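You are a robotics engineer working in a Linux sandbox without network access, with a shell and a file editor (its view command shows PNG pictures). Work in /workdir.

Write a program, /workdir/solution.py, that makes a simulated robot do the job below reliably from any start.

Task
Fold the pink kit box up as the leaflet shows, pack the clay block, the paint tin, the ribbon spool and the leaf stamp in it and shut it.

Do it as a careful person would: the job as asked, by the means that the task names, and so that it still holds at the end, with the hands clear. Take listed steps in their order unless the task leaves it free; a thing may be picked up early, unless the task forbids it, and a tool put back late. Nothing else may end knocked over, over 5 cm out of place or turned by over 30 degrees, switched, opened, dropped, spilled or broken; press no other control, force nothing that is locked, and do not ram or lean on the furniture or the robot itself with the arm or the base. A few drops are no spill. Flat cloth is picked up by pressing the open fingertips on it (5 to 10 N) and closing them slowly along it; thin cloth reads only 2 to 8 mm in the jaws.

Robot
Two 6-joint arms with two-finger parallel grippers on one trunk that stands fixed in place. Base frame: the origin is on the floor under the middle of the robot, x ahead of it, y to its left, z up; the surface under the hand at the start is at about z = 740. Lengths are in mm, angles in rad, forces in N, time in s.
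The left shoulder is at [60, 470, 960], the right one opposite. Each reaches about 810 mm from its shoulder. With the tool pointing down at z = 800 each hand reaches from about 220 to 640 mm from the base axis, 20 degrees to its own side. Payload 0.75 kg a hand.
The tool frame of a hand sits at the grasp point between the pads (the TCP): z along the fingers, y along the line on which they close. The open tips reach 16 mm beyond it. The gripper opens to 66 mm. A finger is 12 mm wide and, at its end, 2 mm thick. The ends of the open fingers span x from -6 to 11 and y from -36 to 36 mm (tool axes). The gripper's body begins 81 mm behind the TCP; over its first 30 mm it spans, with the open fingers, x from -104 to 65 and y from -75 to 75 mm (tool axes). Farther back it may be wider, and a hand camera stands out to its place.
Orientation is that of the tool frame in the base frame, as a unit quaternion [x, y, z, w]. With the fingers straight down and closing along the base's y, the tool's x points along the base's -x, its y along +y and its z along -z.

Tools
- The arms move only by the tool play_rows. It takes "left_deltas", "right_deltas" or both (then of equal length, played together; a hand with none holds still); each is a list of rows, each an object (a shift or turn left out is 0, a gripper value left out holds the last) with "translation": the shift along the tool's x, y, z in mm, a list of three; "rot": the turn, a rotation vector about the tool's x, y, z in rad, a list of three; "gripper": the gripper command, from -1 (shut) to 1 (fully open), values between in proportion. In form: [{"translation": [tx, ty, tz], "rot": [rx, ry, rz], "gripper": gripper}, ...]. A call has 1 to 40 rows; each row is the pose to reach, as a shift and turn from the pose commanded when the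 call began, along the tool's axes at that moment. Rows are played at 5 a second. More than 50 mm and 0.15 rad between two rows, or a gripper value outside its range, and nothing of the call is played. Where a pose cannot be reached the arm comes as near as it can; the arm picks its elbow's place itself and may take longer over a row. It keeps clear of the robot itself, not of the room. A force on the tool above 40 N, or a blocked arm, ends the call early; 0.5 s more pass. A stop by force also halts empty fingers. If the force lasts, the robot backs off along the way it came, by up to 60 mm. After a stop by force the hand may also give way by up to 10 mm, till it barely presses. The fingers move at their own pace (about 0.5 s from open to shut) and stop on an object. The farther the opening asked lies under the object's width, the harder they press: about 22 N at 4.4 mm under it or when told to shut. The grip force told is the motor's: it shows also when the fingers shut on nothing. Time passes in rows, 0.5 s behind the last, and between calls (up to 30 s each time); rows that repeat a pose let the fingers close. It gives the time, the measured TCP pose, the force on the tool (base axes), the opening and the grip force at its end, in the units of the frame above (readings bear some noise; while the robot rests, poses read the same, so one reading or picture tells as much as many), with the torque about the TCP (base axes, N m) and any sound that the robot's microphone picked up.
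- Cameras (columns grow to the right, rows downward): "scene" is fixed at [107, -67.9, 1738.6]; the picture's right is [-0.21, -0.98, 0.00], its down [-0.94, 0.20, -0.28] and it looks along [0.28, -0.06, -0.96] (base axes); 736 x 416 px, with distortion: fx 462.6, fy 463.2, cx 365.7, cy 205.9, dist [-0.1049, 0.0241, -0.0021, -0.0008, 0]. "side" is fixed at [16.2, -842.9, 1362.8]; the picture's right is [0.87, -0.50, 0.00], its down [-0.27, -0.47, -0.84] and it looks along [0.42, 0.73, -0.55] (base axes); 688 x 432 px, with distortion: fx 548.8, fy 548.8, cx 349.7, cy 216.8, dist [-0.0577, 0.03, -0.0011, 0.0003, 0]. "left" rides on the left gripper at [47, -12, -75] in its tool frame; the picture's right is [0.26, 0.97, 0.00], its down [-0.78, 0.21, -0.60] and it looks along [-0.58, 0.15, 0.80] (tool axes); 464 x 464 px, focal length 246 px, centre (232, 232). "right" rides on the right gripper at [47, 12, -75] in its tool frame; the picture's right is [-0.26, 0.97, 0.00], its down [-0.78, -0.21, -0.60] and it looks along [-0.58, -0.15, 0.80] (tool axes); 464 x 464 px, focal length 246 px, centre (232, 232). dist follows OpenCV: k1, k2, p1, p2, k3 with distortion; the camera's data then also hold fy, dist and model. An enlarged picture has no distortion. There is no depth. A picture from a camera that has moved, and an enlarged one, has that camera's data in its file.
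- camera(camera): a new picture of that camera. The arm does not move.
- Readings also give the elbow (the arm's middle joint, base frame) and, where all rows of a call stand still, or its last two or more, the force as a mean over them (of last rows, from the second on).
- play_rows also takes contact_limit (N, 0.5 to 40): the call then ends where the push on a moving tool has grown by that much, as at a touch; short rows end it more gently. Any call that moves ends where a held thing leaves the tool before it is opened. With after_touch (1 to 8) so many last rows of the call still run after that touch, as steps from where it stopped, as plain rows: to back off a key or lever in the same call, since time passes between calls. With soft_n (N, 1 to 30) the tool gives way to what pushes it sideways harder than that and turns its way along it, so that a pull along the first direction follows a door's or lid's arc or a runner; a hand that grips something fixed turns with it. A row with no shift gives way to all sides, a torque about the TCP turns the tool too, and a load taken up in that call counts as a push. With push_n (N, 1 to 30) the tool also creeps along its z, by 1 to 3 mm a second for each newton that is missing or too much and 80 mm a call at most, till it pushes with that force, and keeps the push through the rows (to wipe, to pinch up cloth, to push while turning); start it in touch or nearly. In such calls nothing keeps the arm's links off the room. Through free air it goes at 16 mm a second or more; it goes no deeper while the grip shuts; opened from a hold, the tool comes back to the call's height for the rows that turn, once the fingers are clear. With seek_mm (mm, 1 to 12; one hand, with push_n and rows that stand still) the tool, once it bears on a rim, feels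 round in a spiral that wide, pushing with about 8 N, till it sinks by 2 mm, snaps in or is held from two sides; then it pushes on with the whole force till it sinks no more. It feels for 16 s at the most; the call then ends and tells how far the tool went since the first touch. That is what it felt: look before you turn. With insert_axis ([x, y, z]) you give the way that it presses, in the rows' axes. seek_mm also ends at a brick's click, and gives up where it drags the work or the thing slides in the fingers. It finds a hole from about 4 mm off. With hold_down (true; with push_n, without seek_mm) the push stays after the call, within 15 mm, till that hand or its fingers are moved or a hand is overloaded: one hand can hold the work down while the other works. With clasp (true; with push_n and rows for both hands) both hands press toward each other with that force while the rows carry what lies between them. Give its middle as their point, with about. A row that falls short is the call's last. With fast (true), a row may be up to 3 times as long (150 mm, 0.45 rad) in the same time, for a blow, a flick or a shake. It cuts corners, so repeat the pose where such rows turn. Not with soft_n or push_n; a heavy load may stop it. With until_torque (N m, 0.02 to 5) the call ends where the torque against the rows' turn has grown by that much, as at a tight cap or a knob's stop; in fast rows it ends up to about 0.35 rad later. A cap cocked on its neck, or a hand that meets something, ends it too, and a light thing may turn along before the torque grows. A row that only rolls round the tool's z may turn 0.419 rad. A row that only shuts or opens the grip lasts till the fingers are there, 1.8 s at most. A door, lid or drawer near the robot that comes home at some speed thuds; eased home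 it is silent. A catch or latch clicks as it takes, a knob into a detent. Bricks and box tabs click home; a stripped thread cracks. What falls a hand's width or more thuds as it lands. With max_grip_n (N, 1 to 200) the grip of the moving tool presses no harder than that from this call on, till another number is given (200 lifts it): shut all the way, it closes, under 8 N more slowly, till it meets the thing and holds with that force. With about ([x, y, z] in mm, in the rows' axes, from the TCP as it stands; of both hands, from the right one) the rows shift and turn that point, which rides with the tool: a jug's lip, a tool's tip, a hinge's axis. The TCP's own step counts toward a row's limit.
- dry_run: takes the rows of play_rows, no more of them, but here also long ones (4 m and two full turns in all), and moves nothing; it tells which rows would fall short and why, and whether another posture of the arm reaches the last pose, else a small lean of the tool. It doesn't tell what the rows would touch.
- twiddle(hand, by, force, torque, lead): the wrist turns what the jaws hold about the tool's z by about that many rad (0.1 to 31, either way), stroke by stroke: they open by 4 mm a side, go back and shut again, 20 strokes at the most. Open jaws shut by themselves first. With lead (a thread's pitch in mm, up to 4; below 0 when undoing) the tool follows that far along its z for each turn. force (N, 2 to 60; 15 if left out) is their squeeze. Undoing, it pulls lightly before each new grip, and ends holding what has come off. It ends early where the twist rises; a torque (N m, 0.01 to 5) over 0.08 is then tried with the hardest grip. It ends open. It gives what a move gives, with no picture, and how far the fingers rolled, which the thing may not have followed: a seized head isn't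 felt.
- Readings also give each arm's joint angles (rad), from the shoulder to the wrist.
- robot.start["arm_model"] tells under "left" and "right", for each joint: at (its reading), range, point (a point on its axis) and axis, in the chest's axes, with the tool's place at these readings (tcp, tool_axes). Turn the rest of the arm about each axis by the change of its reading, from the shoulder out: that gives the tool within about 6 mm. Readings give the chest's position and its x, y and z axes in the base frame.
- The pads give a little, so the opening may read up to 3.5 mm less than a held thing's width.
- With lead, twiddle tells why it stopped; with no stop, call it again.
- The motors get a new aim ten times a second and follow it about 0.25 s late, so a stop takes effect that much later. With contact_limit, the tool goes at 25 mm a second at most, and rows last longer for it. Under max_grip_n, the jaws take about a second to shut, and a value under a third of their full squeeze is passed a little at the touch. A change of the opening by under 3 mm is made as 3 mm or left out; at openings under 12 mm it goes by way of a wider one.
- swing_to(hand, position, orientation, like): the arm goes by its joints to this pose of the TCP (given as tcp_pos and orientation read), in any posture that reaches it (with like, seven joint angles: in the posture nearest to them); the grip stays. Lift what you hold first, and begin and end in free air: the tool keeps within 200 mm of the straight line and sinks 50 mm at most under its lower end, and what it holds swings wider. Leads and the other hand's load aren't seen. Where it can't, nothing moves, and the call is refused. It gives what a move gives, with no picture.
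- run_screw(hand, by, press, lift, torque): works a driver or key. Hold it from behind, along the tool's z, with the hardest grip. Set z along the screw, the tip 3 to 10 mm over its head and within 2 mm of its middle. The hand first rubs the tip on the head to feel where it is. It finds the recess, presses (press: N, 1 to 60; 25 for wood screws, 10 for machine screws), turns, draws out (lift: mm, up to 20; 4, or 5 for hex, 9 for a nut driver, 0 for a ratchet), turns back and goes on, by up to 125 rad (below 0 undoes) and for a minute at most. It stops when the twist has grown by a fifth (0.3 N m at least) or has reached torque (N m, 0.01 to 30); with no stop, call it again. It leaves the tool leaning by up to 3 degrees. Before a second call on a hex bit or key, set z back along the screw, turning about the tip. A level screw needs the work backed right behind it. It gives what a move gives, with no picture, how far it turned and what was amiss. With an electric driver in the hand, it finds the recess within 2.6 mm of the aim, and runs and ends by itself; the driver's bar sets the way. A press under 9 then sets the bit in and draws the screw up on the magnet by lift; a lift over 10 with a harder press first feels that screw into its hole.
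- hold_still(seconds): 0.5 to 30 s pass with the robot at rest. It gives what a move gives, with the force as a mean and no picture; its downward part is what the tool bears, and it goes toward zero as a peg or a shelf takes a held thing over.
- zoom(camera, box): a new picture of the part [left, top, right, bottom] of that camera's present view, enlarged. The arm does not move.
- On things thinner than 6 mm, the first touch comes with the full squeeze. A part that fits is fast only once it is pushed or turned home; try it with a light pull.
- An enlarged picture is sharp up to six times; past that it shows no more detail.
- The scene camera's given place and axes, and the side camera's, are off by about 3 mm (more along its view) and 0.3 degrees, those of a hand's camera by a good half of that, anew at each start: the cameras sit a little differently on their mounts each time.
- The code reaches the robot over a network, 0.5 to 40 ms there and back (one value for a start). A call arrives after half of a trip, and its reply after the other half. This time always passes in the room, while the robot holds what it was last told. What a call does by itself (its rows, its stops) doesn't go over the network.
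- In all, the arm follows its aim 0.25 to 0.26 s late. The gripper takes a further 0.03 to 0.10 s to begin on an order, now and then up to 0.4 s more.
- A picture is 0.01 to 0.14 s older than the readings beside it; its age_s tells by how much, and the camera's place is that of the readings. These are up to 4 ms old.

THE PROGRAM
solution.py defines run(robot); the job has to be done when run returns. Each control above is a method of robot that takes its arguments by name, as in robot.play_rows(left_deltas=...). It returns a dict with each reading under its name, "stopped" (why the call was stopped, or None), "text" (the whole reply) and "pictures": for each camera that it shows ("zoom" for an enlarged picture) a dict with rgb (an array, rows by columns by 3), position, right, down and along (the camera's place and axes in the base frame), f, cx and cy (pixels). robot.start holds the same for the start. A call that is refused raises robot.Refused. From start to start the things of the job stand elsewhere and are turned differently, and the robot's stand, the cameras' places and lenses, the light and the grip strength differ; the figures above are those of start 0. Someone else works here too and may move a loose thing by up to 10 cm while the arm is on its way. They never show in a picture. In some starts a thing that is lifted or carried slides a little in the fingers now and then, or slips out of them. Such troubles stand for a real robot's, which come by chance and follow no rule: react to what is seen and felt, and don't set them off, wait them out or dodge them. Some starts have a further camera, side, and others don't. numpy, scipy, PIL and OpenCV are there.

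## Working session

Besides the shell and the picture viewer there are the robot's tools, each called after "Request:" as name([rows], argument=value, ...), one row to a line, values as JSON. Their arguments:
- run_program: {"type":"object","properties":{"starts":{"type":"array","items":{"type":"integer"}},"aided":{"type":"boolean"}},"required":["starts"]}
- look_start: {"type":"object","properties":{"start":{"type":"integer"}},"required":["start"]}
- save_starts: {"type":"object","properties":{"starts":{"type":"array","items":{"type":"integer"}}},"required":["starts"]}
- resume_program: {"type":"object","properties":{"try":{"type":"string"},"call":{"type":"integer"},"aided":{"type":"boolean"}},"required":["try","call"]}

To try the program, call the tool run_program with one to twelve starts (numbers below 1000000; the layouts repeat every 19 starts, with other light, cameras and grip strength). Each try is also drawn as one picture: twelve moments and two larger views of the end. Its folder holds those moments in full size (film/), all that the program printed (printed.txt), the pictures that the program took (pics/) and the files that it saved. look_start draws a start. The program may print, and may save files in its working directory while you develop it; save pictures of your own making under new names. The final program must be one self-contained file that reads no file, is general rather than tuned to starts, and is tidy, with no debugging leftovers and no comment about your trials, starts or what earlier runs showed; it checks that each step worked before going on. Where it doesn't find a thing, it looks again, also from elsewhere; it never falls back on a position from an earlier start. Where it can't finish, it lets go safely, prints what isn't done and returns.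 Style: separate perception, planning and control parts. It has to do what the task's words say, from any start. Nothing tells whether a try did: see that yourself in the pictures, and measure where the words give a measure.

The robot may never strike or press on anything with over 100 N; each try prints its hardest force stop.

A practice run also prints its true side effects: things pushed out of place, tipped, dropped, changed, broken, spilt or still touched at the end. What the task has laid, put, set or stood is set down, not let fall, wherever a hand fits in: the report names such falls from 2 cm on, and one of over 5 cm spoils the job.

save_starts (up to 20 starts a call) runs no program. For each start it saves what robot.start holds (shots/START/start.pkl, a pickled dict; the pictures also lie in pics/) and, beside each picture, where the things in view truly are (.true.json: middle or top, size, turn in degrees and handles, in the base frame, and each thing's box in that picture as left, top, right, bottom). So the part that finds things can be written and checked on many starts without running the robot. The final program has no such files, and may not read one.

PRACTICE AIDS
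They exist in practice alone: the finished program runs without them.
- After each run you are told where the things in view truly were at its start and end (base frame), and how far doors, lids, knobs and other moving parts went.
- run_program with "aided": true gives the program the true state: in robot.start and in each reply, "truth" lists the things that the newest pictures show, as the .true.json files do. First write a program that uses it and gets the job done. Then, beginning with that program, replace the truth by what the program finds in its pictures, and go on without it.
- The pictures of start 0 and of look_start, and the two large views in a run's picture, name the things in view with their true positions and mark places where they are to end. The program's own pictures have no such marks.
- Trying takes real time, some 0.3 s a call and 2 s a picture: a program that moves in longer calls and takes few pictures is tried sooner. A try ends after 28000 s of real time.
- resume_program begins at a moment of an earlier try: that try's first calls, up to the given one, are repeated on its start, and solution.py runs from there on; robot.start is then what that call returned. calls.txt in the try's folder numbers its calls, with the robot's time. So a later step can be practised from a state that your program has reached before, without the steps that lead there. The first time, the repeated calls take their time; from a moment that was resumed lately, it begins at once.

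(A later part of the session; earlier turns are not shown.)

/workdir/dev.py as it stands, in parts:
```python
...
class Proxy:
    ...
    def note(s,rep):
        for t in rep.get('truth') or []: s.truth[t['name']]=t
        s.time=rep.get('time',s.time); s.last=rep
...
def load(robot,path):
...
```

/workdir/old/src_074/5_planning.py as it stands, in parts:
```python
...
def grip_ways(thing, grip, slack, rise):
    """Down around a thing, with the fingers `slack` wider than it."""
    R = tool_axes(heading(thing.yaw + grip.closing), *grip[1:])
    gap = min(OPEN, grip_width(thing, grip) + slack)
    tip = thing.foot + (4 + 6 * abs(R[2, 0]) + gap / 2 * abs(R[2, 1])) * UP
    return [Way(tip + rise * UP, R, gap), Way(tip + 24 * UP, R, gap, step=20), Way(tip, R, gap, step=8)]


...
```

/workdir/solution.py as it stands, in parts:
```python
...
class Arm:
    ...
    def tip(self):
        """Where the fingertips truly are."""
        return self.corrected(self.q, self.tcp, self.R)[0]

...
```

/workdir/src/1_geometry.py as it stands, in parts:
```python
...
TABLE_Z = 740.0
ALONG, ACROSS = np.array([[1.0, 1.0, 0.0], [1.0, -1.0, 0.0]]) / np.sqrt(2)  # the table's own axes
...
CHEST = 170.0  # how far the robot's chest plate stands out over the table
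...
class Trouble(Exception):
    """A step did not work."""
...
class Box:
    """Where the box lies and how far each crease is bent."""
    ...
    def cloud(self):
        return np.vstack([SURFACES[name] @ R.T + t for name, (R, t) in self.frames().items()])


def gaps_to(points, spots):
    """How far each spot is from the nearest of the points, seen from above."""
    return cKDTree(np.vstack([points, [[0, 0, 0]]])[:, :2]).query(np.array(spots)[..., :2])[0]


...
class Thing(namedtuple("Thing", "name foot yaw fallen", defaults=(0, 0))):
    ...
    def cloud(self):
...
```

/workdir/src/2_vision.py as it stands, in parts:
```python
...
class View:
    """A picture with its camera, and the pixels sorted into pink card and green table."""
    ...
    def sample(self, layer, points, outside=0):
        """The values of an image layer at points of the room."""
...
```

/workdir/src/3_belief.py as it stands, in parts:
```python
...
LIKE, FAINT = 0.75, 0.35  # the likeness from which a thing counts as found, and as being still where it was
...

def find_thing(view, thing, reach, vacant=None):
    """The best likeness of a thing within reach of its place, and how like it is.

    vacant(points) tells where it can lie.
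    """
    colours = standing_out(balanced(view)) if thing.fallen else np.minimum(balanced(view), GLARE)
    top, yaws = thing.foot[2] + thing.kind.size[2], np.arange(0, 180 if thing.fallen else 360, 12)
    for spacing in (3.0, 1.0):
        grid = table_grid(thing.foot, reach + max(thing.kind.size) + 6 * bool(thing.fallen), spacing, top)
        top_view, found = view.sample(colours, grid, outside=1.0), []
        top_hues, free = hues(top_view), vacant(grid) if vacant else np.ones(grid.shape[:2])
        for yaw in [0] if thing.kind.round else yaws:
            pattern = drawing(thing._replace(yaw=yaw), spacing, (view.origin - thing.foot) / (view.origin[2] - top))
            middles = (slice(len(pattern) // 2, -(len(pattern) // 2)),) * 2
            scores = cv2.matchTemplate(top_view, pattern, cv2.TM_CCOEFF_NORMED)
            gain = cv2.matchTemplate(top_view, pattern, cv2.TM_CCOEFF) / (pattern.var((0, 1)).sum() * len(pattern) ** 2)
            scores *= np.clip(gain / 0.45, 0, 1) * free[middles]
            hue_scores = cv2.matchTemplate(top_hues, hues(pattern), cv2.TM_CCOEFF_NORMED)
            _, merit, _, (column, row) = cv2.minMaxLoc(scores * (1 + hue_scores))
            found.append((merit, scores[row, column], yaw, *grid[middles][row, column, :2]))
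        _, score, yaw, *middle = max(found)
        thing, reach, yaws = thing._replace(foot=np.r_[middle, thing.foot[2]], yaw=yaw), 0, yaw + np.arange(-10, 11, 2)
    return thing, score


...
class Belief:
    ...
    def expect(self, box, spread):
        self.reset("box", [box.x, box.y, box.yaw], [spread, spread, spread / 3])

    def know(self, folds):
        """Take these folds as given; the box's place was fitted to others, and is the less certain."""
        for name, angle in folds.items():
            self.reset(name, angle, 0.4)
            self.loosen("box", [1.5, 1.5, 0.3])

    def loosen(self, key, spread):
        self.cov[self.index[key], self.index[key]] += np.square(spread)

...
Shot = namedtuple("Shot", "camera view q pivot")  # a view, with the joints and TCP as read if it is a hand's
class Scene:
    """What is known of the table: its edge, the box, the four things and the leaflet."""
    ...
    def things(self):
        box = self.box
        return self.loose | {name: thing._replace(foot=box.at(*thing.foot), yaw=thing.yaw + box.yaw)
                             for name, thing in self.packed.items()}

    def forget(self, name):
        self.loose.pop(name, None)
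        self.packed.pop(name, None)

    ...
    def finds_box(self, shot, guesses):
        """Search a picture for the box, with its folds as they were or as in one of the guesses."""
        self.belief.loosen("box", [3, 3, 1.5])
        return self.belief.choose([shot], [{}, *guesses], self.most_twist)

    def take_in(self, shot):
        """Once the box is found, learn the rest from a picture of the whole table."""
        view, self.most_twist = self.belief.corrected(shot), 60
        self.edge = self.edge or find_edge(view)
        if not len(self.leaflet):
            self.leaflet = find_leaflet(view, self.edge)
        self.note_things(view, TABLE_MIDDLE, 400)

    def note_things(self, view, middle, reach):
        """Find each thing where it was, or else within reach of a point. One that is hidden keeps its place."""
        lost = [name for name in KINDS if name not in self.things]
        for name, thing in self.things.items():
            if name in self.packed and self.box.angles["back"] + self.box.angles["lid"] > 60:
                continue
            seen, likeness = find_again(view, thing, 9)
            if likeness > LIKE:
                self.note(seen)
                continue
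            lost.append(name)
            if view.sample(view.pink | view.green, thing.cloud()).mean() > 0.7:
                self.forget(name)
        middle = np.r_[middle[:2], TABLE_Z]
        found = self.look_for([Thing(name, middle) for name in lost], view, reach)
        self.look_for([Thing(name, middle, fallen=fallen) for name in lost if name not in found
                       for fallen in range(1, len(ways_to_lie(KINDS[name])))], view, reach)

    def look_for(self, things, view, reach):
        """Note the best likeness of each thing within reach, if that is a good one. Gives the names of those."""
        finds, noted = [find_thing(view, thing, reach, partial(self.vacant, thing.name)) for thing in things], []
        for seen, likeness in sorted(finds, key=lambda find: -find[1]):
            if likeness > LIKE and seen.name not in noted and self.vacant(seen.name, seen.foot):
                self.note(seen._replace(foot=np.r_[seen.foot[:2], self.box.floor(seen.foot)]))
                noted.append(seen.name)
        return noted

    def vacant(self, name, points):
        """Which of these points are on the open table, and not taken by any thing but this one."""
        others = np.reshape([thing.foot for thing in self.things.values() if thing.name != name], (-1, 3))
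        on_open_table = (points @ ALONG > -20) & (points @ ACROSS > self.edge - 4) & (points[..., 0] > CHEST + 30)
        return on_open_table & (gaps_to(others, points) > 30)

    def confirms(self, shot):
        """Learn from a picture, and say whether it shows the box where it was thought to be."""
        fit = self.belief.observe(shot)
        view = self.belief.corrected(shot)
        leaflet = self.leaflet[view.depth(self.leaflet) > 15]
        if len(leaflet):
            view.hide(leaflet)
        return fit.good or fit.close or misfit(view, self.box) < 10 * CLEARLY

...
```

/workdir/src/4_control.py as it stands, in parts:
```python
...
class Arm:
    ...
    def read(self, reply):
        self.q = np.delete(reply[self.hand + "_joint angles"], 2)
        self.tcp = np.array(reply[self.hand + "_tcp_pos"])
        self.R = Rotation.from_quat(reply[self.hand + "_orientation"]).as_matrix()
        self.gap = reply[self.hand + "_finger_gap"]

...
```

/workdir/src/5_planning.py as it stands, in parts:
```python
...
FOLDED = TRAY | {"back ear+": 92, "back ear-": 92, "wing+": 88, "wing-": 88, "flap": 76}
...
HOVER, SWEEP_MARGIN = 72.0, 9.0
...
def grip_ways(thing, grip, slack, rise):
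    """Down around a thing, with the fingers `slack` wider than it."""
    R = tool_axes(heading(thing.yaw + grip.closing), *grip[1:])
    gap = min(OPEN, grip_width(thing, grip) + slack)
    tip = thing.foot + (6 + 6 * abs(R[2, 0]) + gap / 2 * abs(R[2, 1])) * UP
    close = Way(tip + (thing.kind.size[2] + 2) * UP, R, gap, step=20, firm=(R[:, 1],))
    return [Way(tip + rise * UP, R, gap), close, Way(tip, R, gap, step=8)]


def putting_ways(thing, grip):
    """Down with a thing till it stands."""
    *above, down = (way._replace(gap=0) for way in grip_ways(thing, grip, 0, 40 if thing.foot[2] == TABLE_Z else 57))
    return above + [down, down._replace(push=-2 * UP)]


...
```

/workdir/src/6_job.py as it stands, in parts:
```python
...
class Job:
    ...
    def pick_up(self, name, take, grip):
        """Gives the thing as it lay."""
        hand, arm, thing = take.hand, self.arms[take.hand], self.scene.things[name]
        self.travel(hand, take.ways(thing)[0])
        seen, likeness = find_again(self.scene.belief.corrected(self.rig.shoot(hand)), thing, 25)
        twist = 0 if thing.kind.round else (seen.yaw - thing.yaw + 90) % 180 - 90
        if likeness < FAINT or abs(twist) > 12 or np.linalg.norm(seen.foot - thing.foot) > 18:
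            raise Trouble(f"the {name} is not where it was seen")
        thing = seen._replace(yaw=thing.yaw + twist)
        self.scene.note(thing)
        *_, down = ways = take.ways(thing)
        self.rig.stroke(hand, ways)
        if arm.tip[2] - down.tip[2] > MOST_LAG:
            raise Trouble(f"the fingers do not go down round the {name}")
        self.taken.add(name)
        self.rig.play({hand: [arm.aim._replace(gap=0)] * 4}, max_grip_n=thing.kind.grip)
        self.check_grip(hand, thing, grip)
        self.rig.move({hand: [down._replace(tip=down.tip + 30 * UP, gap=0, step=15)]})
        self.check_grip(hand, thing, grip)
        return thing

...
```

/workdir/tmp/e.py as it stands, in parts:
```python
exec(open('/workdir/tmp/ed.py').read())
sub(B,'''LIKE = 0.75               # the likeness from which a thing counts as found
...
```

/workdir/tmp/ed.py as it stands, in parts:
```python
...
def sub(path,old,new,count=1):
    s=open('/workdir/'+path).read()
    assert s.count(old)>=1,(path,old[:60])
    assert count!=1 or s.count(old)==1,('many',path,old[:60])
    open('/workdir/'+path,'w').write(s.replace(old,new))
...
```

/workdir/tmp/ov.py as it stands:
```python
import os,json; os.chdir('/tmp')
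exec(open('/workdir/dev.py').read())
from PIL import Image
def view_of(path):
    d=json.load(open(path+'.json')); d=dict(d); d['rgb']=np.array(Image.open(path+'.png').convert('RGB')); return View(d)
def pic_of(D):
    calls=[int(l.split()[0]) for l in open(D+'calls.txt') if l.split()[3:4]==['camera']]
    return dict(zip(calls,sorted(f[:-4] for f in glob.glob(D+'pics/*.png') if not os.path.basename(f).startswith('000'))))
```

```bash
cd /workdir && cat > tmp/t_height.py <<'E'
import json, numpy as np, cv2, sys, glob, os
sys.path.insert(0,'.')
import solution as S
K=np.array([[246,0,232],[0,246,232],[0,0,1.]])
def tool(f):
    d=json.load(open(f)); s=1 if 'right' in os.path.basename(f) else -1
    C=np.array([d['right'],d['down'],d['along']]).T
    Ct=np.array([[-0.26*s,0.97,0],[-0.78,-0.21*s,-0.6],[-0.58,-0.15*s,0.8]]).T
    U,_,Vt=np.linalg.svd(C@Ct.T); R=U@Vt
    return d,C,R,np.array(d['position'])-R@[47,12*s,-75]
for run in sorted(glob.glob('runs/088_*')+glob.glob('runs/084_*')):
  for f in sorted(glob.glob(run+'/pics/*_left.json')+glob.glob(run+'/pics/*_right.json')):
    d,C,R,tcp=tool(f); tip=tcp+R@S.TIP
    if not 795<tip[2]<840: continue
    im=cv2.cvtColor(cv2.imread(f[:-4]+'png'),cv2.COLOR_BGR2RGB).astype(np.float32)
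    big=cv2.resize(cv2.GaussianBlur(im,(0,0),0.7),None,fx=4,fy=4,interpolation=cv2.INTER_CUBIC)
    p=C.T@(np.r_[tip[:2],750]-d['position']); uv=(232+246*p[:2]/p[2])*4
    yy,xx=np.mgrid[:1856,:1856]
    tan=(big[...,0]>1.15*big[...,1])&(big[...,0]>1.5*big[...,2])&(big[...,1]>1.2*big[...,2])&(big[...,2]>0.25*big[...,0])&(np.hypot(xx-uv[0],yy-uv[1])<400)
    if tan.sum()<20000: continue
    lev=np.percentile(big[...,0][tan],80)
    m=(tan&(big[...,0]>0.8*lev)).astype(np.uint8)
    c=max(cv2.findContours(m,cv2.RETR_EXTERNAL,cv2.CHAIN_APPROX_NONE)[0],key=cv2.contourArea)
    q=cv2.approxPolyDP(cv2.convexHull(c),25,True)[:,0]/4.0
    if len(q)!=4: continue
    best=None
    for sh in range(2):
        obj=np.roll(np.array([[-25,-17,0],[25,-17,0],[25,17,0],[-25,17,0.]])[::-1],sh,0)
        ok,rv,tv=cv2.solvePnP(obj,q.astype(np.float64),K,None,flags=cv2.SOLVEPNP_IPPE)
        e=np.abs(cv2.projectPoints(obj,rv,tv,K,None)[0][:,0]-q).mean()
        Rm=cv2.Rodrigues(rv)[0]; tipc=C.T@(tip-np.array(d['position']))
        t=Rm.T@(tipc-tv[:,0])
        if best is None or e<best[0]: best=(e,t,Rm.T@C.T@R)
    e,t,Rt=best
    if e<0.9 and np.hypot(*t[:2])<22 and t[2]>35:
        plan=6+6*abs(Rt[2,0])+28*abs(Rt[2,1])+72
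        print(run[5:],os.path.basename(f)[:-5],'tip',np.round(tip),'err %.2f'%e,'xy',np.round(t[:2]),'true-plan %.1f'%(t[2]+19-plan),'true-read %.1f'%(t[2]+759-tip[2]),flush=True)
E
timeout 560 python3 tmp/t_height.py
```

```text
084_start133 425_right tip [357. -22. 830.] err 0.20 xy [-11.  -6.] true-plan 12.2 true-read 5.9
084_start144 059_right tip [ 555. -105.  818.] err 0.14 xy [2. 3.] true-plan 11.8 true-read 13.5
084_start144 430_right tip [ 582. -138.  822.] err 0.15 xy [-1.  0.] true-plan 11.7 true-read 9.2
084_start145 420_right tip [463. -12. 822.] err 0.55 xy [ -1. -10.] true-plan 5.0 true-read 3.9
084_start146 061_right tip [596. -64. 824.] err 0.32 xy [-4.  1.] true-plan 9.0 true-read 6.8
084_start146 439_right tip [ 616. -167.  824.] err 0.60 xy [-5.  1.] true-plan 8.4 true-read 6.2
084_start147 415_right tip [608. -88. 819.] err 0.79 xy [ 2. 14.] true-plan -4.3 true-read 3.9
084_start147 424_right tip [355. -25. 825.] err 0.50 xy [ 1. 16.] true-plan -3.8 true-read -2.7
084_start148 451_right tip [458.  -6. 825.] err 0.20 xy [  1. -10.] true-plan 7.3 true-read 4.6
084_start149 444_right tip [ 569. -187.  819.] err 0.25 xy [ 3. -2.] true-plan 7.2 true-read 7.3
084_start149 453_right tip [355. -30. 822.] err 0.47 xy [1. 2.] true-plan 5.9 true-read 3.0
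084_start150 432_right tip [ 641. -238.  822.] err 0.05 xy [-8.  1.] true-plan 15.1 true-read 13.6
084_start150 441_right tip [357. -21. 825.] err 0.86 xy [-6. 10.] true-plan 8.8 true-read 6.4
084_start151 448_right tip [ 591. -103.  814.] err 0.70 xy [-4. -8.] true-plan 5.4 true-read 13.7
084_start151 454_right tip [ 586. -102.  804.] err 0.65 xy [-5. -0.] true-plan -1.1 true-read 15.9
084_start151 459_right tip [ 581. -100.  821.] err 0.36 xy [19. -8.] true-plan 11.2 true-read 13.0
084_start151 468_right tip [461. -19. 825.] err 0.24 xy [ 2. -9.] true-plan 13.3 true-read 11.6
084_start152 427_right tip [358. -23. 831.] err 0.18 xy [-13.  -2.] true-plan 13.3 true-read 5.2
084_start153 443_right tip [ 587. -126.  821.] err 0.45 xy [ -3. -12.] true-plan 4.5 true-read 6.1
084_start153 452_right tip [458.   1. 825.] err 0.38 xy [ -2. -10.] true-plan 6.4 true-read 2.7
084_start154 430_right tip [ 597. -121.  825.] err 0.33 xy [-7. -3.] true-plan 11.1 true-read 7.9
084_start154 439_right tip [456.   0. 827.] err 0.09 xy [-6.  1.] true-plan 11.5 true-read 5.5
088_start155 440_right tip [ 584. -211.  823.] err 0.30 xy [1. 4.] true-plan 12.2 true-read 9.0
088_start156 428_right tip [623. -88. 818.] err 0.10 xy [-0.  2.] true-plan 8.9 true-read 12.4
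088_start156 437_right tip [459.  -6. 826.] err 0.44 xy [1. 3.] true-plan 13.2 true-read 8.3
088_start157 427_right tip [ 592. -103.  814.] err 0.16 xy [-2. -1.] true-plan 5.9 true-read 13.4
088_start158 428_right tip [ 621. -108.  819.] err 0.83 xy [-4. -6.] true-plan 11.0 true-read 14.7
088_start158 437_right tip [463. -12. 822.] err 0.59 xy [-1.  5.] true-plan 9.5 true-read 9.6
088_start159 410_right tip [624. -60. 824.] err 0.34 xy [ -6. -10.] true-plan 8.2 true-read 8.8
088_start159 421_right tip [405. -69. 821.] err 0.37 xy [ -0. -11.] true-plan 7.1 true-read 11.3
088_start160 421_right tip [ 661. -147.  815.] err 0.35 xy [-0. -6.] true-plan 4.8 true-read 14.9
088_start161 411_right tip [600. -87. 812.] err 0.09 xy [-6.  2.] true-plan 9.0 true-read 19.5
088_start161 420_right tip [456.   6. 826.] err 0.35 xy [-5.  3.] true-plan 6.0 true-read 1.6
088_start162 434_right tip [ 595. -159.  813.] err 0.27 xy [-1.  1.] true-plan 8.8 true-read 17.0
088_start162 445_right tip [ 596. -162.  814.] err 0.22 xy [-3. -2.] true-plan 7.8 true-read 16.1
088_start162 455_right tip [ 597. -167.  812.] err 0.05 xy [1. 1.] true-plan 7.7 true-read 15.1
088_start162 464_right tip [ 594. -233.  816.] err 0.29 xy [ 0. -3.] true-plan 9.8 true-read 14.9
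088_start163 059_right tip [ 556. -106.  814.] err 0.09 xy [-4.  0.] true-plan 5.7 true-read 13.3
088_start163 455_right tip [ 595. -105.  820.] err 0.05 xy [-4.  2.] true-plan 10.1 true-read 10.4
088_start163 464_right tip [350. -16. 824.] err 0.63 xy [-7.  5.] true-plan 7.8 true-read 5.2
088_start164 418_right tip [463. -10. 823.] err 0.39 xy [-2. -6.] true-plan 6.8 true-read 5.5
088_start165 064_right tip [595. -61. 826.] err 0.06 xy [-2.  5.] true-plan 7.3 true-read 2.4
088_start165 434_right tip [450.  -9. 822.] err 0.43 xy [1. 1.] true-plan 2.5 true-read 1.0
```

```bash
cd /workdir && python3 - <<'E'
s=open('tmp/t_height.py').read()
s=s.replace("    best=None\n","""    q=refine(im,q)
    best=None
""")
s=s.replace("for run in sorted","""from scipy.ndimage import map_coordinates
def refine(im,q):
    g=cv2.GaussianBlur(im[...,0],(0,0),0.6)**2.2; lines=[]; c=q.mean(0)
    for a,b in zip(q,np.roll(q,-1,0)):
        n=np.array([b[1]-a[1],a[0]-b[0]]); n/=np.linalg.norm(n); n*=np.sign(n@(a-c)); pts=[]
        for t in np.linspace(.15,.85,25):
            p=a+t*(b-a); o=np.arange(-4,5.01,.25); xy=p+o[:,None]*n
            v=map_coordinates(g,[xy[:,1],xy[:,0]],order=3); dv=-np.gradient(v)
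            pts.append(xy[np.argmax(dv)])
        vx,vy,x,y=cv2.fitLine(np.float32(pts),cv2.DIST_HUBER,0,.01,.01)[:,0]
        lines.append(np.cross([x,y,1],[x+vx,y+vy,1]))
    P=np.array([np.cross(lines[i-1],lines[i]) for i in range(4)])
    return P[:,:2]/P[:,2:]+0.5
for run in sorted""")
s=s.replace("np.r_[tip[:2],750]","np.r_[tip[:2],750 if len(sys.argv)<2 else tip[2]+10]").replace("795<tip[2]<840","780<tip[2]<840")
s=s.replace("and t[2]>35:","and (t[2]>35)==(len(sys.argv)<2):").replace("'true-read","'above top %.1f'%t[2],'true-read")
open('tmp/t_height.py','w').write(s)
E
(timeout 560 python3 tmp/t_height.py > tmp/h1.txt &  timeout 560 python3 tmp/t_height.py held > tmp/h2.txt; wait); awk '{print $1,$2,$(NF-5),$(NF-2)}' tmp/h1.txt | paste - - -; echo; awk '{print $1,$2,$(NF-2)}' tmp/h2.txt | paste - - -
```

```text
084_start133 425_right 3.7 69.4	084_start144 059_right 4.0 65.0	084_start144 430_right 5.1 66.2
084_start145 420_right 2.8 65.2	084_start146 061_right 2.8 64.8	084_start146 439_right 3.0 65.0
084_start147 415_right -2.0 61.3	084_start147 424_right 2.2 64.9	084_start148 451_right 3.1 65.7
084_start149 444_right -0.5 59.7	084_start149 453_right 1.4 61.9	084_start150 432_right 6.8 68.1
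084_start150 441_right 5.6 67.3	084_start151 448_right 2.6 64.6	084_start151 454_right -6.9 55.2
084_start151 459_right 6.5 70.1	084_start151 468_right 9.7 72.6	084_start152 427_right 6.3 71.6
084_start153 443_right 1.6 63.8	084_start153 452_right 4.2 66.6	084_start154 430_right 5.4 67.5
084_start154 439_right 4.1 66.4	088_start155 440_right 3.9 65.1	088_start156 428_right 2.6 64.7
088_start156 437_right 5.8 67.9	088_start157 427_right 1.4 63.4	088_start157 436_right 1.7 63.8
088_start158 428_right 2.3 64.4	088_start158 437_right 4.5 66.5	088_start159 410_right 4.6 70.8
088_start159 421_right 6.1 72.3	088_start160 421_right 0.0 66.6	088_start161 411_right 4.2 67.0
088_start161 420_right 3.3 66.4	088_start162 434_right 3.3 65.4	088_start162 445_right 3.9 65.9
088_start162 455_right 1.1 62.3	088_start162 464_right 3.4 63.5	088_start162 474_right 9.6 70.8
088_start163 059_right 0.1 62.2	088_start163 455_right 4.4 65.4	088_start163 464_right 5.5 66.7
088_start164 418_right 3.3 65.5	088_start165 064_right 2.5 64.5	088_start165 434_right -4.8 56.5

084_start133 422_right -10.5	084_start145 417_right -7.8	088_start159 418_right -0.2
088_start164 415_right -8.7		
```

```bash
cd /workdir && cat tmp/ed.py | head -30
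python3 - <<'E'
exec(open('/workdir/tmp/ed.py').read())
sub(B,"""            if view.sample(view.pink | view.green, thing.cloud()).mean() > 0.7:
""","""            if likeness < FAINT and view.sample(view.pink | view.green, thing.cloud()).mean() > 0.7:
""")
sub(B,"""        finds, noted = [find_thing(view, thing, reach, partial(self.vacant, thing.name)) for thing in things], []
        for seen, likeness in sorted(finds, key=lambda find: -find[1]):
            if likeness > LIKE and seen.name not in noted and self.vacant(seen.name, seen.foot):
""","""        finds, noted = [find_thing(view, thing, reach, partial(self.may_lie, thing)) for thing in things], []
        for seen, likeness in sorted(finds, key=lambda find: -find[1]):
            if likeness > LIKE and seen.name not in noted and self.may_lie(seen, seen.foot):
""")
s=open(B).read()
a=s.index("    def vacant(self, name, points):"); b=s.index("    def confirms(")
s=s[:a]+'''    def may_lie(self, thing, points):
        """Which of these points are on the open table, and not taken by another thing.

        A mere outline counts only near the thing's place, for as long as something is to be seen there.
        """
        places = {name: known.foot for name, known in self.things.items()}
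        own = places.pop(thing.name, None)
        on_open_table = (points @ ALONG > -20) & (points @ ACROSS > self.edge - 4) & (points[..., 0] > CHEST + 30)
        near = gaps_to(own[None], points) < 60 if thing.fallen and own is not None else True
        return on_open_table & near & (gaps_to(np.reshape(list(places.values()), (-1, 3)), points) > 30)

'''+s[b:]
s=s.replace("def find_thing(view, thing, reach, vacant=None):","def find_thing(view, thing, reach, may_lie=None):").replace("    vacant(points) tells where it can lie.","    may_lie(points) tells where it can be.").replace("vacant(grid) if vacant else","may_lie(grid) if may_lie else")
open(B,'w').write(s)
sub(J,"""> 18:
            raise Trouble(f"the {name} is not where it was seen")""","""> 18:
            self.scene.forget(name)
            raise Trouble(f"the {name} is not where it was seen")""")
sub(P,"tip = thing.foot + (6 + 6 * abs(R[2, 0])","tip = thing.foot + (4 + 6 * abs(R[2, 0])")
E
grep -n "vacant" src/*.py tmp/t166.py tmp/t_tray.py; grep -n "def gaps_to" -A8 src/*.py; grep -n "HOVER" src/*.py; cat tmp/build.sh; cat tmp/t166.py
```

```text
import re
def sub(path,old,new,count=1):
    s=open('/workdir/'+path).read()
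    assert s.count(old)>=1,(path,old[:60])
    assert count!=1 or s.count(old)==1,('many',path,old[:60])
    open('/workdir/'+path,'w').write(s.replace(old,new))
def redef(path,name,new,indent=''):
    """replace a def (up to the next def/blank top-level line of the same indent)"""
    s=open('/workdir/'+path).read()
    m=re.search(r'^%sdef %s\(.*?(?=^\n*(?:%s)\S|\Z)'%(indent,name,'|'.join([indent,''])),s[0:],re.S|re.M)
    i=m.start(); j=re.search(r'\n\n+(?=(?:%s)\S)|\n\Z'%('|'.join([indent,''])),s[i:]).start()+i
    open('/workdir/'+path,'w').write(s[:i]+new.strip('\n')+s[j:])
G,V,B,C,P,J='src/1_geometry.py src/2_vision.py src/3_belief.py src/4_control.py src/5_planning.py src/6_job.py'.split()
src/1_geometry.py:256:def gaps_to(points, spots):
src/1_geometry.py-257-    """How far each spot is from the nearest of the points, seen from above."""
src/1_geometry.py-258-    return cKDTree(np.vstack([points, [[0, 0, 0]]])[:, :2]).query(np.array(spots)[..., :2])[0]
src/1_geometry.py-259-
src/1_geometry.py-260-
src/1_geometry.py-261-def box_on_table(along, across, yaw, folds=None):
src/1_geometry.py-262-    return Box(*on_table(along, across)[:2], yaw, folds)
src/1_geometry.py-263-
src/1_geometry.py-264-
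src/5_planning.py:701:HOVER, SWEEP_MARGIN = 72.0, 9.0
src/5_planning.py:731:    high, low, down = grip_ways(thing, grip, LEAVING_SLACK, HOVER)
src/5_planning.py:753:        return Stroke(hand, partial(grip_ways, grip=grip, slack=slack, rise=HOVER), cost)
#!/bin/bash
cd /workdir; cat src/[1-6]*.py > solution.py
python3 - <<'P'
import ast,re,collections
s=open('/workdir/solution.py').read(); t=ast.parse(s)
words=collections.Counter(re.findall(r'\w+',re.sub(r'#.*|""".*?"""','',s)))
defs=[n.name for n in ast.walk(t) if isinstance(n,(ast.FunctionDef,ast.ClassDef))]+[x.id for n in ast.walk(t) if isinstance(n,ast.Assign) for g in n.targets for x in ast.walk(g) if isinstance(x,ast.Name)]+[a.asname or a.name for n in ast.walk(t) if isinstance(n,(ast.Import,ast.ImportFrom)) for a in n.names]
print('unused',sorted({d for d in defs if words[d]<2}))
for f in ast.walk(t):
    if isinstance(f,ast.FunctionDef):
        used={x.id for x in ast.walk(f) if isinstance(x,ast.Name) and isinstance(x.ctx,ast.Load)}
        un=[a.arg for a in f.args.args if a.arg not in used]+[x.id for x in ast.walk(f) if isinstance(x,ast.Name) and isinstance(x.ctx,ast.Store) and x.id not in used]
        un=[u for u in un if u not in('_','self')]
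        if un: print(f.name,un)
L=s.split('\n'); print(len(L),'lines; over 120:',sum(len(l)>120 for l in L),'max',max(map(len,L)))
P
import os,json; os.chdir('/tmp'); exec(open('/workdir/dev.py').read())
from PIL import Image
def pic(path):
    p=json.load(open(path+'.json')); p['rgb']=np.array(Image.open(path+'.png').convert('RGB')); return p
def shot(n,run='088_start166'):
    v=View(pic(f'/workdir/runs/{run}/pics/{n}')); return Shot('scene',v,None,v.origin)
open('log.txt','w')
S=Scene(); S.belief.know(FOLDED|{'back':14,'lid':-2}); S.belief.expect(Box(408,-8,60),2); S.most_twist=60
for k in ('back','lid'): S.belief.loosen(k,4)
s=shot('392_scene'); print(S.finds_box(s,[])); S.take_in(s)
print({n:(t.foot.round(),t.fallen) for n,t in S.things.items()},list(S.packed))
S.note(Thing('paint tin',np.array([415,-51,742.8])))
for n in ('406_scene','407_scene','408_scene'):
    L('---',n); s=shot(n); print(S.finds_box(s,[])); S.take_in(s)
    print({n:(t.foot.round(),t.fallen) for n,t in S.things.items()},list(S.packed))
v=S.belief.corrected(shot('406_scene')); b=balanced(v)
p=v.project(np.array([415,-51,762.])).astype(int); print(p,v.smooth[p[1]-5,p[0]],v.green[p[1]-8:p[1]+9,p[0]-8:p[0]+9].mean(),b[p[1]-5,p[0]],np.median(v.smooth[v.green],0))
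m=np.zeros_like(v.rgb); m[v.green]=(0,200,0); m[v.pink]=(255,120,160)
o=np.hstack([x[70:380,150:520] for x in (v.rgb,m,np.uint8(np.clip(b*95,0,255)))]); Image.fromarray(o).resize((1554,434)).save('/workdir/tmp/a.png')
```

```bash
cd /workdir && python3 - <<'E'
exec(open('/workdir/tmp/ed.py').read())
sub(P,"HOVER, SWEEP_MARGIN = 72.0, 9.0","HOVER, SWEEP_MARGIN = 74.0, 9.0")
sub(P,"0, 40 if thing.foot[2] == TABLE_Z else 57))","0, 42 if thing.foot[2] == TABLE_Z else 59))")
E
bash tmp/build.sh; ls -t tmp/*.py | head -30 | tr '\n' ' '; head -12 dev.py | cut -c1-200; python3 tmp/t166.py 2>&1 | tail -12; cat /tmp/log.txt | cut -c1-200 | tail -20
```

```text
unused ['run']
2434 lines; over 120: 0 max 120
tmp/t_height.py tmp/t162.py tmp/t_tray.py tmp/t166.py tmp/blind.py tmp/dry.py tmp/t_cap.py tmp/e.py tmp/t144.py tmp/forces.py tmp/t_pick.py tmp/t133.py tmp/t6.py tmp/t5.py tmp/t4.py tmp/ov.py tmp/t3.py tmp/e2.py tmp/t2.py tmp/t1.py tmp/shst.py tmp/e1.py tmp/zmiss.py tmp/e4.py tmp/t_shut.py tmp/t_fall.py tmp/e3.py tmp/t_fall2.py tmp/t_rub.py tmp/t_w2.py """development harness: runs stages of the job from src/, with checkpoints and comparisons with the truth"""
import glob,pickle,copy,os,sys,time,traceback,types
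M=types.ModuleType('job'); sys.modules['job']=M
exec(compile(''.join(open(f).read() for f in sorted(glob.glob('/workdir/src/[1-9]*.py'))),'ALL','exec'),M.__dict__)
globals().update({k:v for k,v in M.__dict__.items() if not k.startswith('__')})
np.set_printoptions(precision=1,suppress=True,linewidth=220)
TN={'side-':'left side','side+':'right side','front ear-':'left front ear','front ear+':'right front ear','back ear-':'left back ear','back ear+':'right back ear','front':'front wall','top':'wall top'
class Proxy:
    def __init__(s,r,n=0): s.r=r; s.n=n; s.start=r.start; s.Refused=r.Refused; s.truth={}; s.time=0; s.note(r.start); s.log=open('log.txt','a')
    def note(s,rep):
        for t in rep.get('truth') or []: s.truth[t['name']]=t
        s.time=rep.get('time',s.time); s.last=rep
True
{'paint tin': (array([592., 166., 740.]), 0), 'leaf stamp': (array([604., -88., 740.]), 0), 'ribbon spool': (array([ 585., -178.,  740.]), 0), 'clay block': (array([389.,  30., 743.]), 0)} ['clay block']
True
{'leaf stamp': (array([604., -88., 740.]), 0), 'ribbon spool': (array([ 585., -178.,  740.]), 0), 'clay block': (array([389.,  29., 743.]), 0), 'paint tin': (array([413., -51., 743.]), 0)} ['clay block', 'paint tin']
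True
{'leaf stamp': (array([604., -88., 740.]), 0), 'ribbon spool': (array([ 585., -178.,  740.]), 0), 'clay block': (array([389.,  29., 743.]), 0), 'paint tin': (array([413., -51., 743.]), 0)} ['clay block', 'paint tin']
True
{'leaf stamp': (array([604., -88., 740.]), 0), 'ribbon spool': (array([ 585., -178.,  740.]), 0), 'clay block': (array([389.,  29., 743.]), 0), 'paint tin': (array([413., -51., 743.]), 0)} ['clay block', 'paint tin']
[275 234] [252.3 242.7 199.5] 0.29411764705882354 [2.5 2.2 2.3] [105.2 115.1  91. ]
  try scene 590 0.93 sur 0.3 m 9211 [-0.1  0.1  0.  -0.4  0.5] 
chose True 1 {}
thing leaf stamp  9 [365.3 489.6] 228 0.87
thing ribbon spool  9 [288.2 539.8] 0 0.82
thing clay block  9 [296.  254.7] 330 0.95
thing paint tin  9 [256. 328.] 0 0.93
--- 407_scene
  try scene 585 0.93 sur 0.2 m 9205 [-0.1  0.   0.  -0.3  0.3] 
chose True 1 {}
thing leaf stamp  9 [365.3 489.6] 228 0.88
thing ribbon spool  9 [288.2 539.8] 0 0.82
thing clay block  9 [295.9 254.6] 330 0.95
thing paint tin  9 [256.  327.9] 0 0.93
--- 408_scene
  try scene 581 0.93 sur 0.2 m 9180 [ 0.1 -0.1 -0.  -0.3  0.3] 
chose True 1 {}
thing leaf stamp  9 [365.3 489.6] 228 0.88
thing ribbon spool  9 [288.2 539.8] 0 0.82
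thing clay block  9 [295.9 254.7] 330 0.95
thing paint tin  9 [256. 328.] 0 0.93
```

```bash
cd /workdir && head -40 tmp/t_fall.py | cut -c1-260; echo ------; head -30 tmp/t_fall2.py | cut -c1-260; echo -----; head -30 tmp/t144.py | cut -c1-260; grep -n "find_thing\|vacant" dev.py | cut -c1-220; cat tmp/mc.sh
```

```text
import sys,json,glob,os
os.chdir('/tmp'); exec(open('/workdir/tmp/t_rub.py').read().split("if __name__")[0])
for s in range(100,110):
    job,n=pickle.load(open(f'/workdir/runs/074_start{s}/ck_begin.pkl','rb')); S=job.scene
    f=[x for x in sorted(glob.glob(f'/workdir/runs/074_start{s}/pics/*_scene.png'))][3]
    v=View(pic(f)); v=S.belief.corrected(M.Shot('scene',v,None,v.origin)); o=[]
    T=dict(S.loose)
    for n,t in T.items():
        del S.loose[n]; t0=time.time()
        r=[find_thing(v,Thing(n,TABLE_MIDDLE,0,k),400,partial(S.vacant,n)) for k in range(1,len(ways_to_lie(KINDS[n])))]; dt=time.time()-t0
        S.loose[n]=t
        fp=max(find_thing(v,Thing(n,TABLE_MIDDLE,0,k),400,partial(S.vacant,n))[1] for k in range(1,len(ways_to_lie(KINDS[n]))))
        o.append('%s %s d%.0f y%.0f fp%.2f'%(n[:4],'/'.join('%.2f'%x[1] for x in r),np.linalg.norm(r[0][0].foot-t.foot),(r[0][0].yaw-t.yaw+90)%180-90,fp))
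    print(s,' | '.join(o),'%.1fs'%dt)
job,n=pickle.load(open(f'/workdir/runs/074_start104/ck_lift.pkl','rb')); S=job.scene
v=View(pic('/workdir/runs/074_start104/pics/424_scene.png')); S.take_in(M.Shot('scene',v,None,v.origin),[{}]); print(S.loose,list(S.packed))
------
import sys,json,glob,os
os.chdir('/tmp'); exec(open('/workdir/tmp/t_rub.py').read().split("if __name__")[0])
for r in ['074_start%d'%s for s in range(100,110)]+['070_start%d'%s for s in (7,14,15,16,17,18)]+['068_start%d'%s for s in (1,2,3,4,10,11,12,13)]:
    job,n=pickle.load(open(f'/workdir/runs/{r}/ck_begin.pkl','rb')); S=job.scene
    f=[x for x in sorted(glob.glob(f'/workdir/runs/{r}/pics/*_scene.png'))][3]
    v=View(pic(f)); v=S.belief.corrected(M.Shot('scene',v,None,v.origin)); o=[]
    for n in ('leaf stamp','paint tin','clay block'):
      for k in range(1,len(ways_to_lie(KINDS[n]))):
        t,sc=find_thing(v,Thing(n,TABLE_MIDDLE,0,k),400,eval(sys.argv[1]))
        if sc>0.62: o.append('%s%d %.2f %s'%(n[:4],k,sc,st(t.foot).round()))
    if o: print(r,S.edge,*o)
-----
exec(open('/workdir/tmp/ov.py').read())
D='/workdir/runs/083_start144/pics/'
s=view_of(D+'429_scene'); lf=find_leaflet(s,find_edge(s))
box=Box(411,-10,61,FOLDED|{'back':13,'lid':2})
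outs=[]
for n in ('424_left','437_left','452_left'):
    v=view_of(D+n); a=misfit(v,box); p0=v.pink.copy()
    v.hide(lf[v.depth(lf)>15]); print(n,a,misfit(v,box))
    sil=silhouette(v,box)
    outs.append(np.vstack([v.rgb,np.dstack([p0*100+v.pink*155,v.green*255,sil*160]).astype(np.uint8)]))
Image.fromarray(np.hstack(outs)).save('/workdir/tmp/a.png')
81:    ft=M.find_thing
84:    M.find_thing=f
#!/bin/bash
# mc.sh "starts" stages [seed-offset] : dry runs, one line each
for s in $1; do echo $s; done | xargs -P2 -I{} bash -c "echo {} \$(OMP_NUM_THREADS=1 OPENBLAS_NUM_THREADS=1 PAR=1 Q=1 SEED=\$(( ${3:-0} ? ${3:-0}+{} : 0 )) python3 /workdir/tmp/dry.py {} $2 2>&1 | cut -c1-170 | uniq | tail -3 | tr '\n' '|')"
```

```bash
cd /workdir && cat > tmp/t_fall3.py <<'E'
import os,json; os.chdir('/tmp'); exec(open('/workdir/dev.py').read())
from PIL import Image
def pic(path):
    p=json.load(open(path+'.json')); p['rgb']=np.array(Image.open(path+'.png').convert('RGB')); return p
def shot(n,run):
    v=View(pic(f'/workdir/runs/{run}/pics/{n}')); return Shot('scene',v,None,v.origin)
open('log.txt','w')
run='074_start104'
names=[os.path.basename(f)[:-4] for f in sorted(glob.glob(f'/workdir/runs/{run}/pics/*_scene.png'))]
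i=names.index('424_scene')
S=Scene(); S.belief.know(FOLDED|{'back':14,'lid':-2}); S.belief.expect(Box(408,-8,60),2); S.most_twist=60
for k in ('back','lid'): S.belief.loosen(k,4)
for n in names[i-4:i+2]:
    s=shot(n,run); ok=S.finds_box(s,[]); t0=time.time(); S.take_in(s)
    print(n,ok,{n:(t.foot.round().tolist(),t.fallen) for n,t in S.things.items()},list(S.packed),'%.1fs'%(time.time()-t0))
# a thing that fell over at its own place
t=S.things['leaf stamp']; S.note(t._replace(fallen=0,foot=t.foot+[14,8,0])); S.take_in(shot('424_scene',run))
print({n:(t.foot.round().tolist(),t.fallen) for n,t in S.things.items()})
E
python3 tmp/t_fall3.py; time tmp/mc.sh "0 1 2 3" side-..press
```

```text
385_scene True {'paint tin': ([594.0, 172.0, 740.0], 0), 'leaf stamp': ([606.0, -94.0, 740.0], 0), 'ribbon spool': ([547.0, -222.0, 740.0], 0), 'clay block': ([387.0, 26.0, 743.0], 0)} ['clay block'] 3.2s
397_scene True {'leaf stamp': ([606.0, -94.0, 740.0], 0), 'ribbon spool': ([547.0, -222.0, 740.0], 0), 'clay block': ([387.0, 26.0, 743.0], 0), 'paint tin': ([416.0, -65.0, 743.0], 0)} ['clay block', 'paint tin'] 0.6s
409_scene True {'leaf stamp': ([606.0, -94.0, 740.0], 0), 'clay block': ([386.0, 27.0, 743.0], 0), 'paint tin': ([415.0, -65.0, 743.0], 0), 'ribbon spool': ([356.0, -38.0, 743.0], 0)} ['clay block', 'paint tin', 'ribbon spool'] 0.6s
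420_scene True {'leaf stamp': ([662.0, -250.0, 740.0], 1), 'clay block': ([386.0, 27.0, 743.0], 0), 'paint tin': ([415.0, -65.0, 743.0], 0), 'ribbon spool': ([355.0, -38.0, 743.0], 0)} ['clay block', 'paint tin', 'ribbon spool'] 3.6s
424_scene True {'leaf stamp': ([662.0, -250.0, 740.0], 1), 'clay block': ([386.0, 27.0, 743.0], 0), 'paint tin': ([415.0, -65.0, 743.0], 0), 'ribbon spool': ([355.0, -38.0, 743.0], 0)} ['clay block', 'paint tin', 'ribbon spool'] 0.7s
428_scene True {'leaf stamp': ([662.0, -250.0, 740.0], 1), 'clay block': ([386.0, 27.0, 743.0], 0), 'paint tin': ([415.0, -65.0, 743.0], 0), 'ribbon spool': ([355.0, -38.0, 743.0], 0)} ['clay block', 'paint tin', 'ribbon spool'] 0.7s
{'leaf stamp': ([662.0, -250.0, 740.0], 1), 'clay block': ([386.0, 27.0, 743.0], 0), 'paint tin': ([415.0, -65.0, 743.0], 0), 'ribbon spool': ([355.0, -38.0, 743.0], 0)}
0 finished|
1 finished|
3 finished|
2 finished|
real	2m7.072s
user	4m10.887s
sys	0m0.461s
```

```bash
cd /workdir && cp -r src old/src_089 && cp solution.py old/solution_089.py && python3 -c "import solution"
```

```text
(no output)
```

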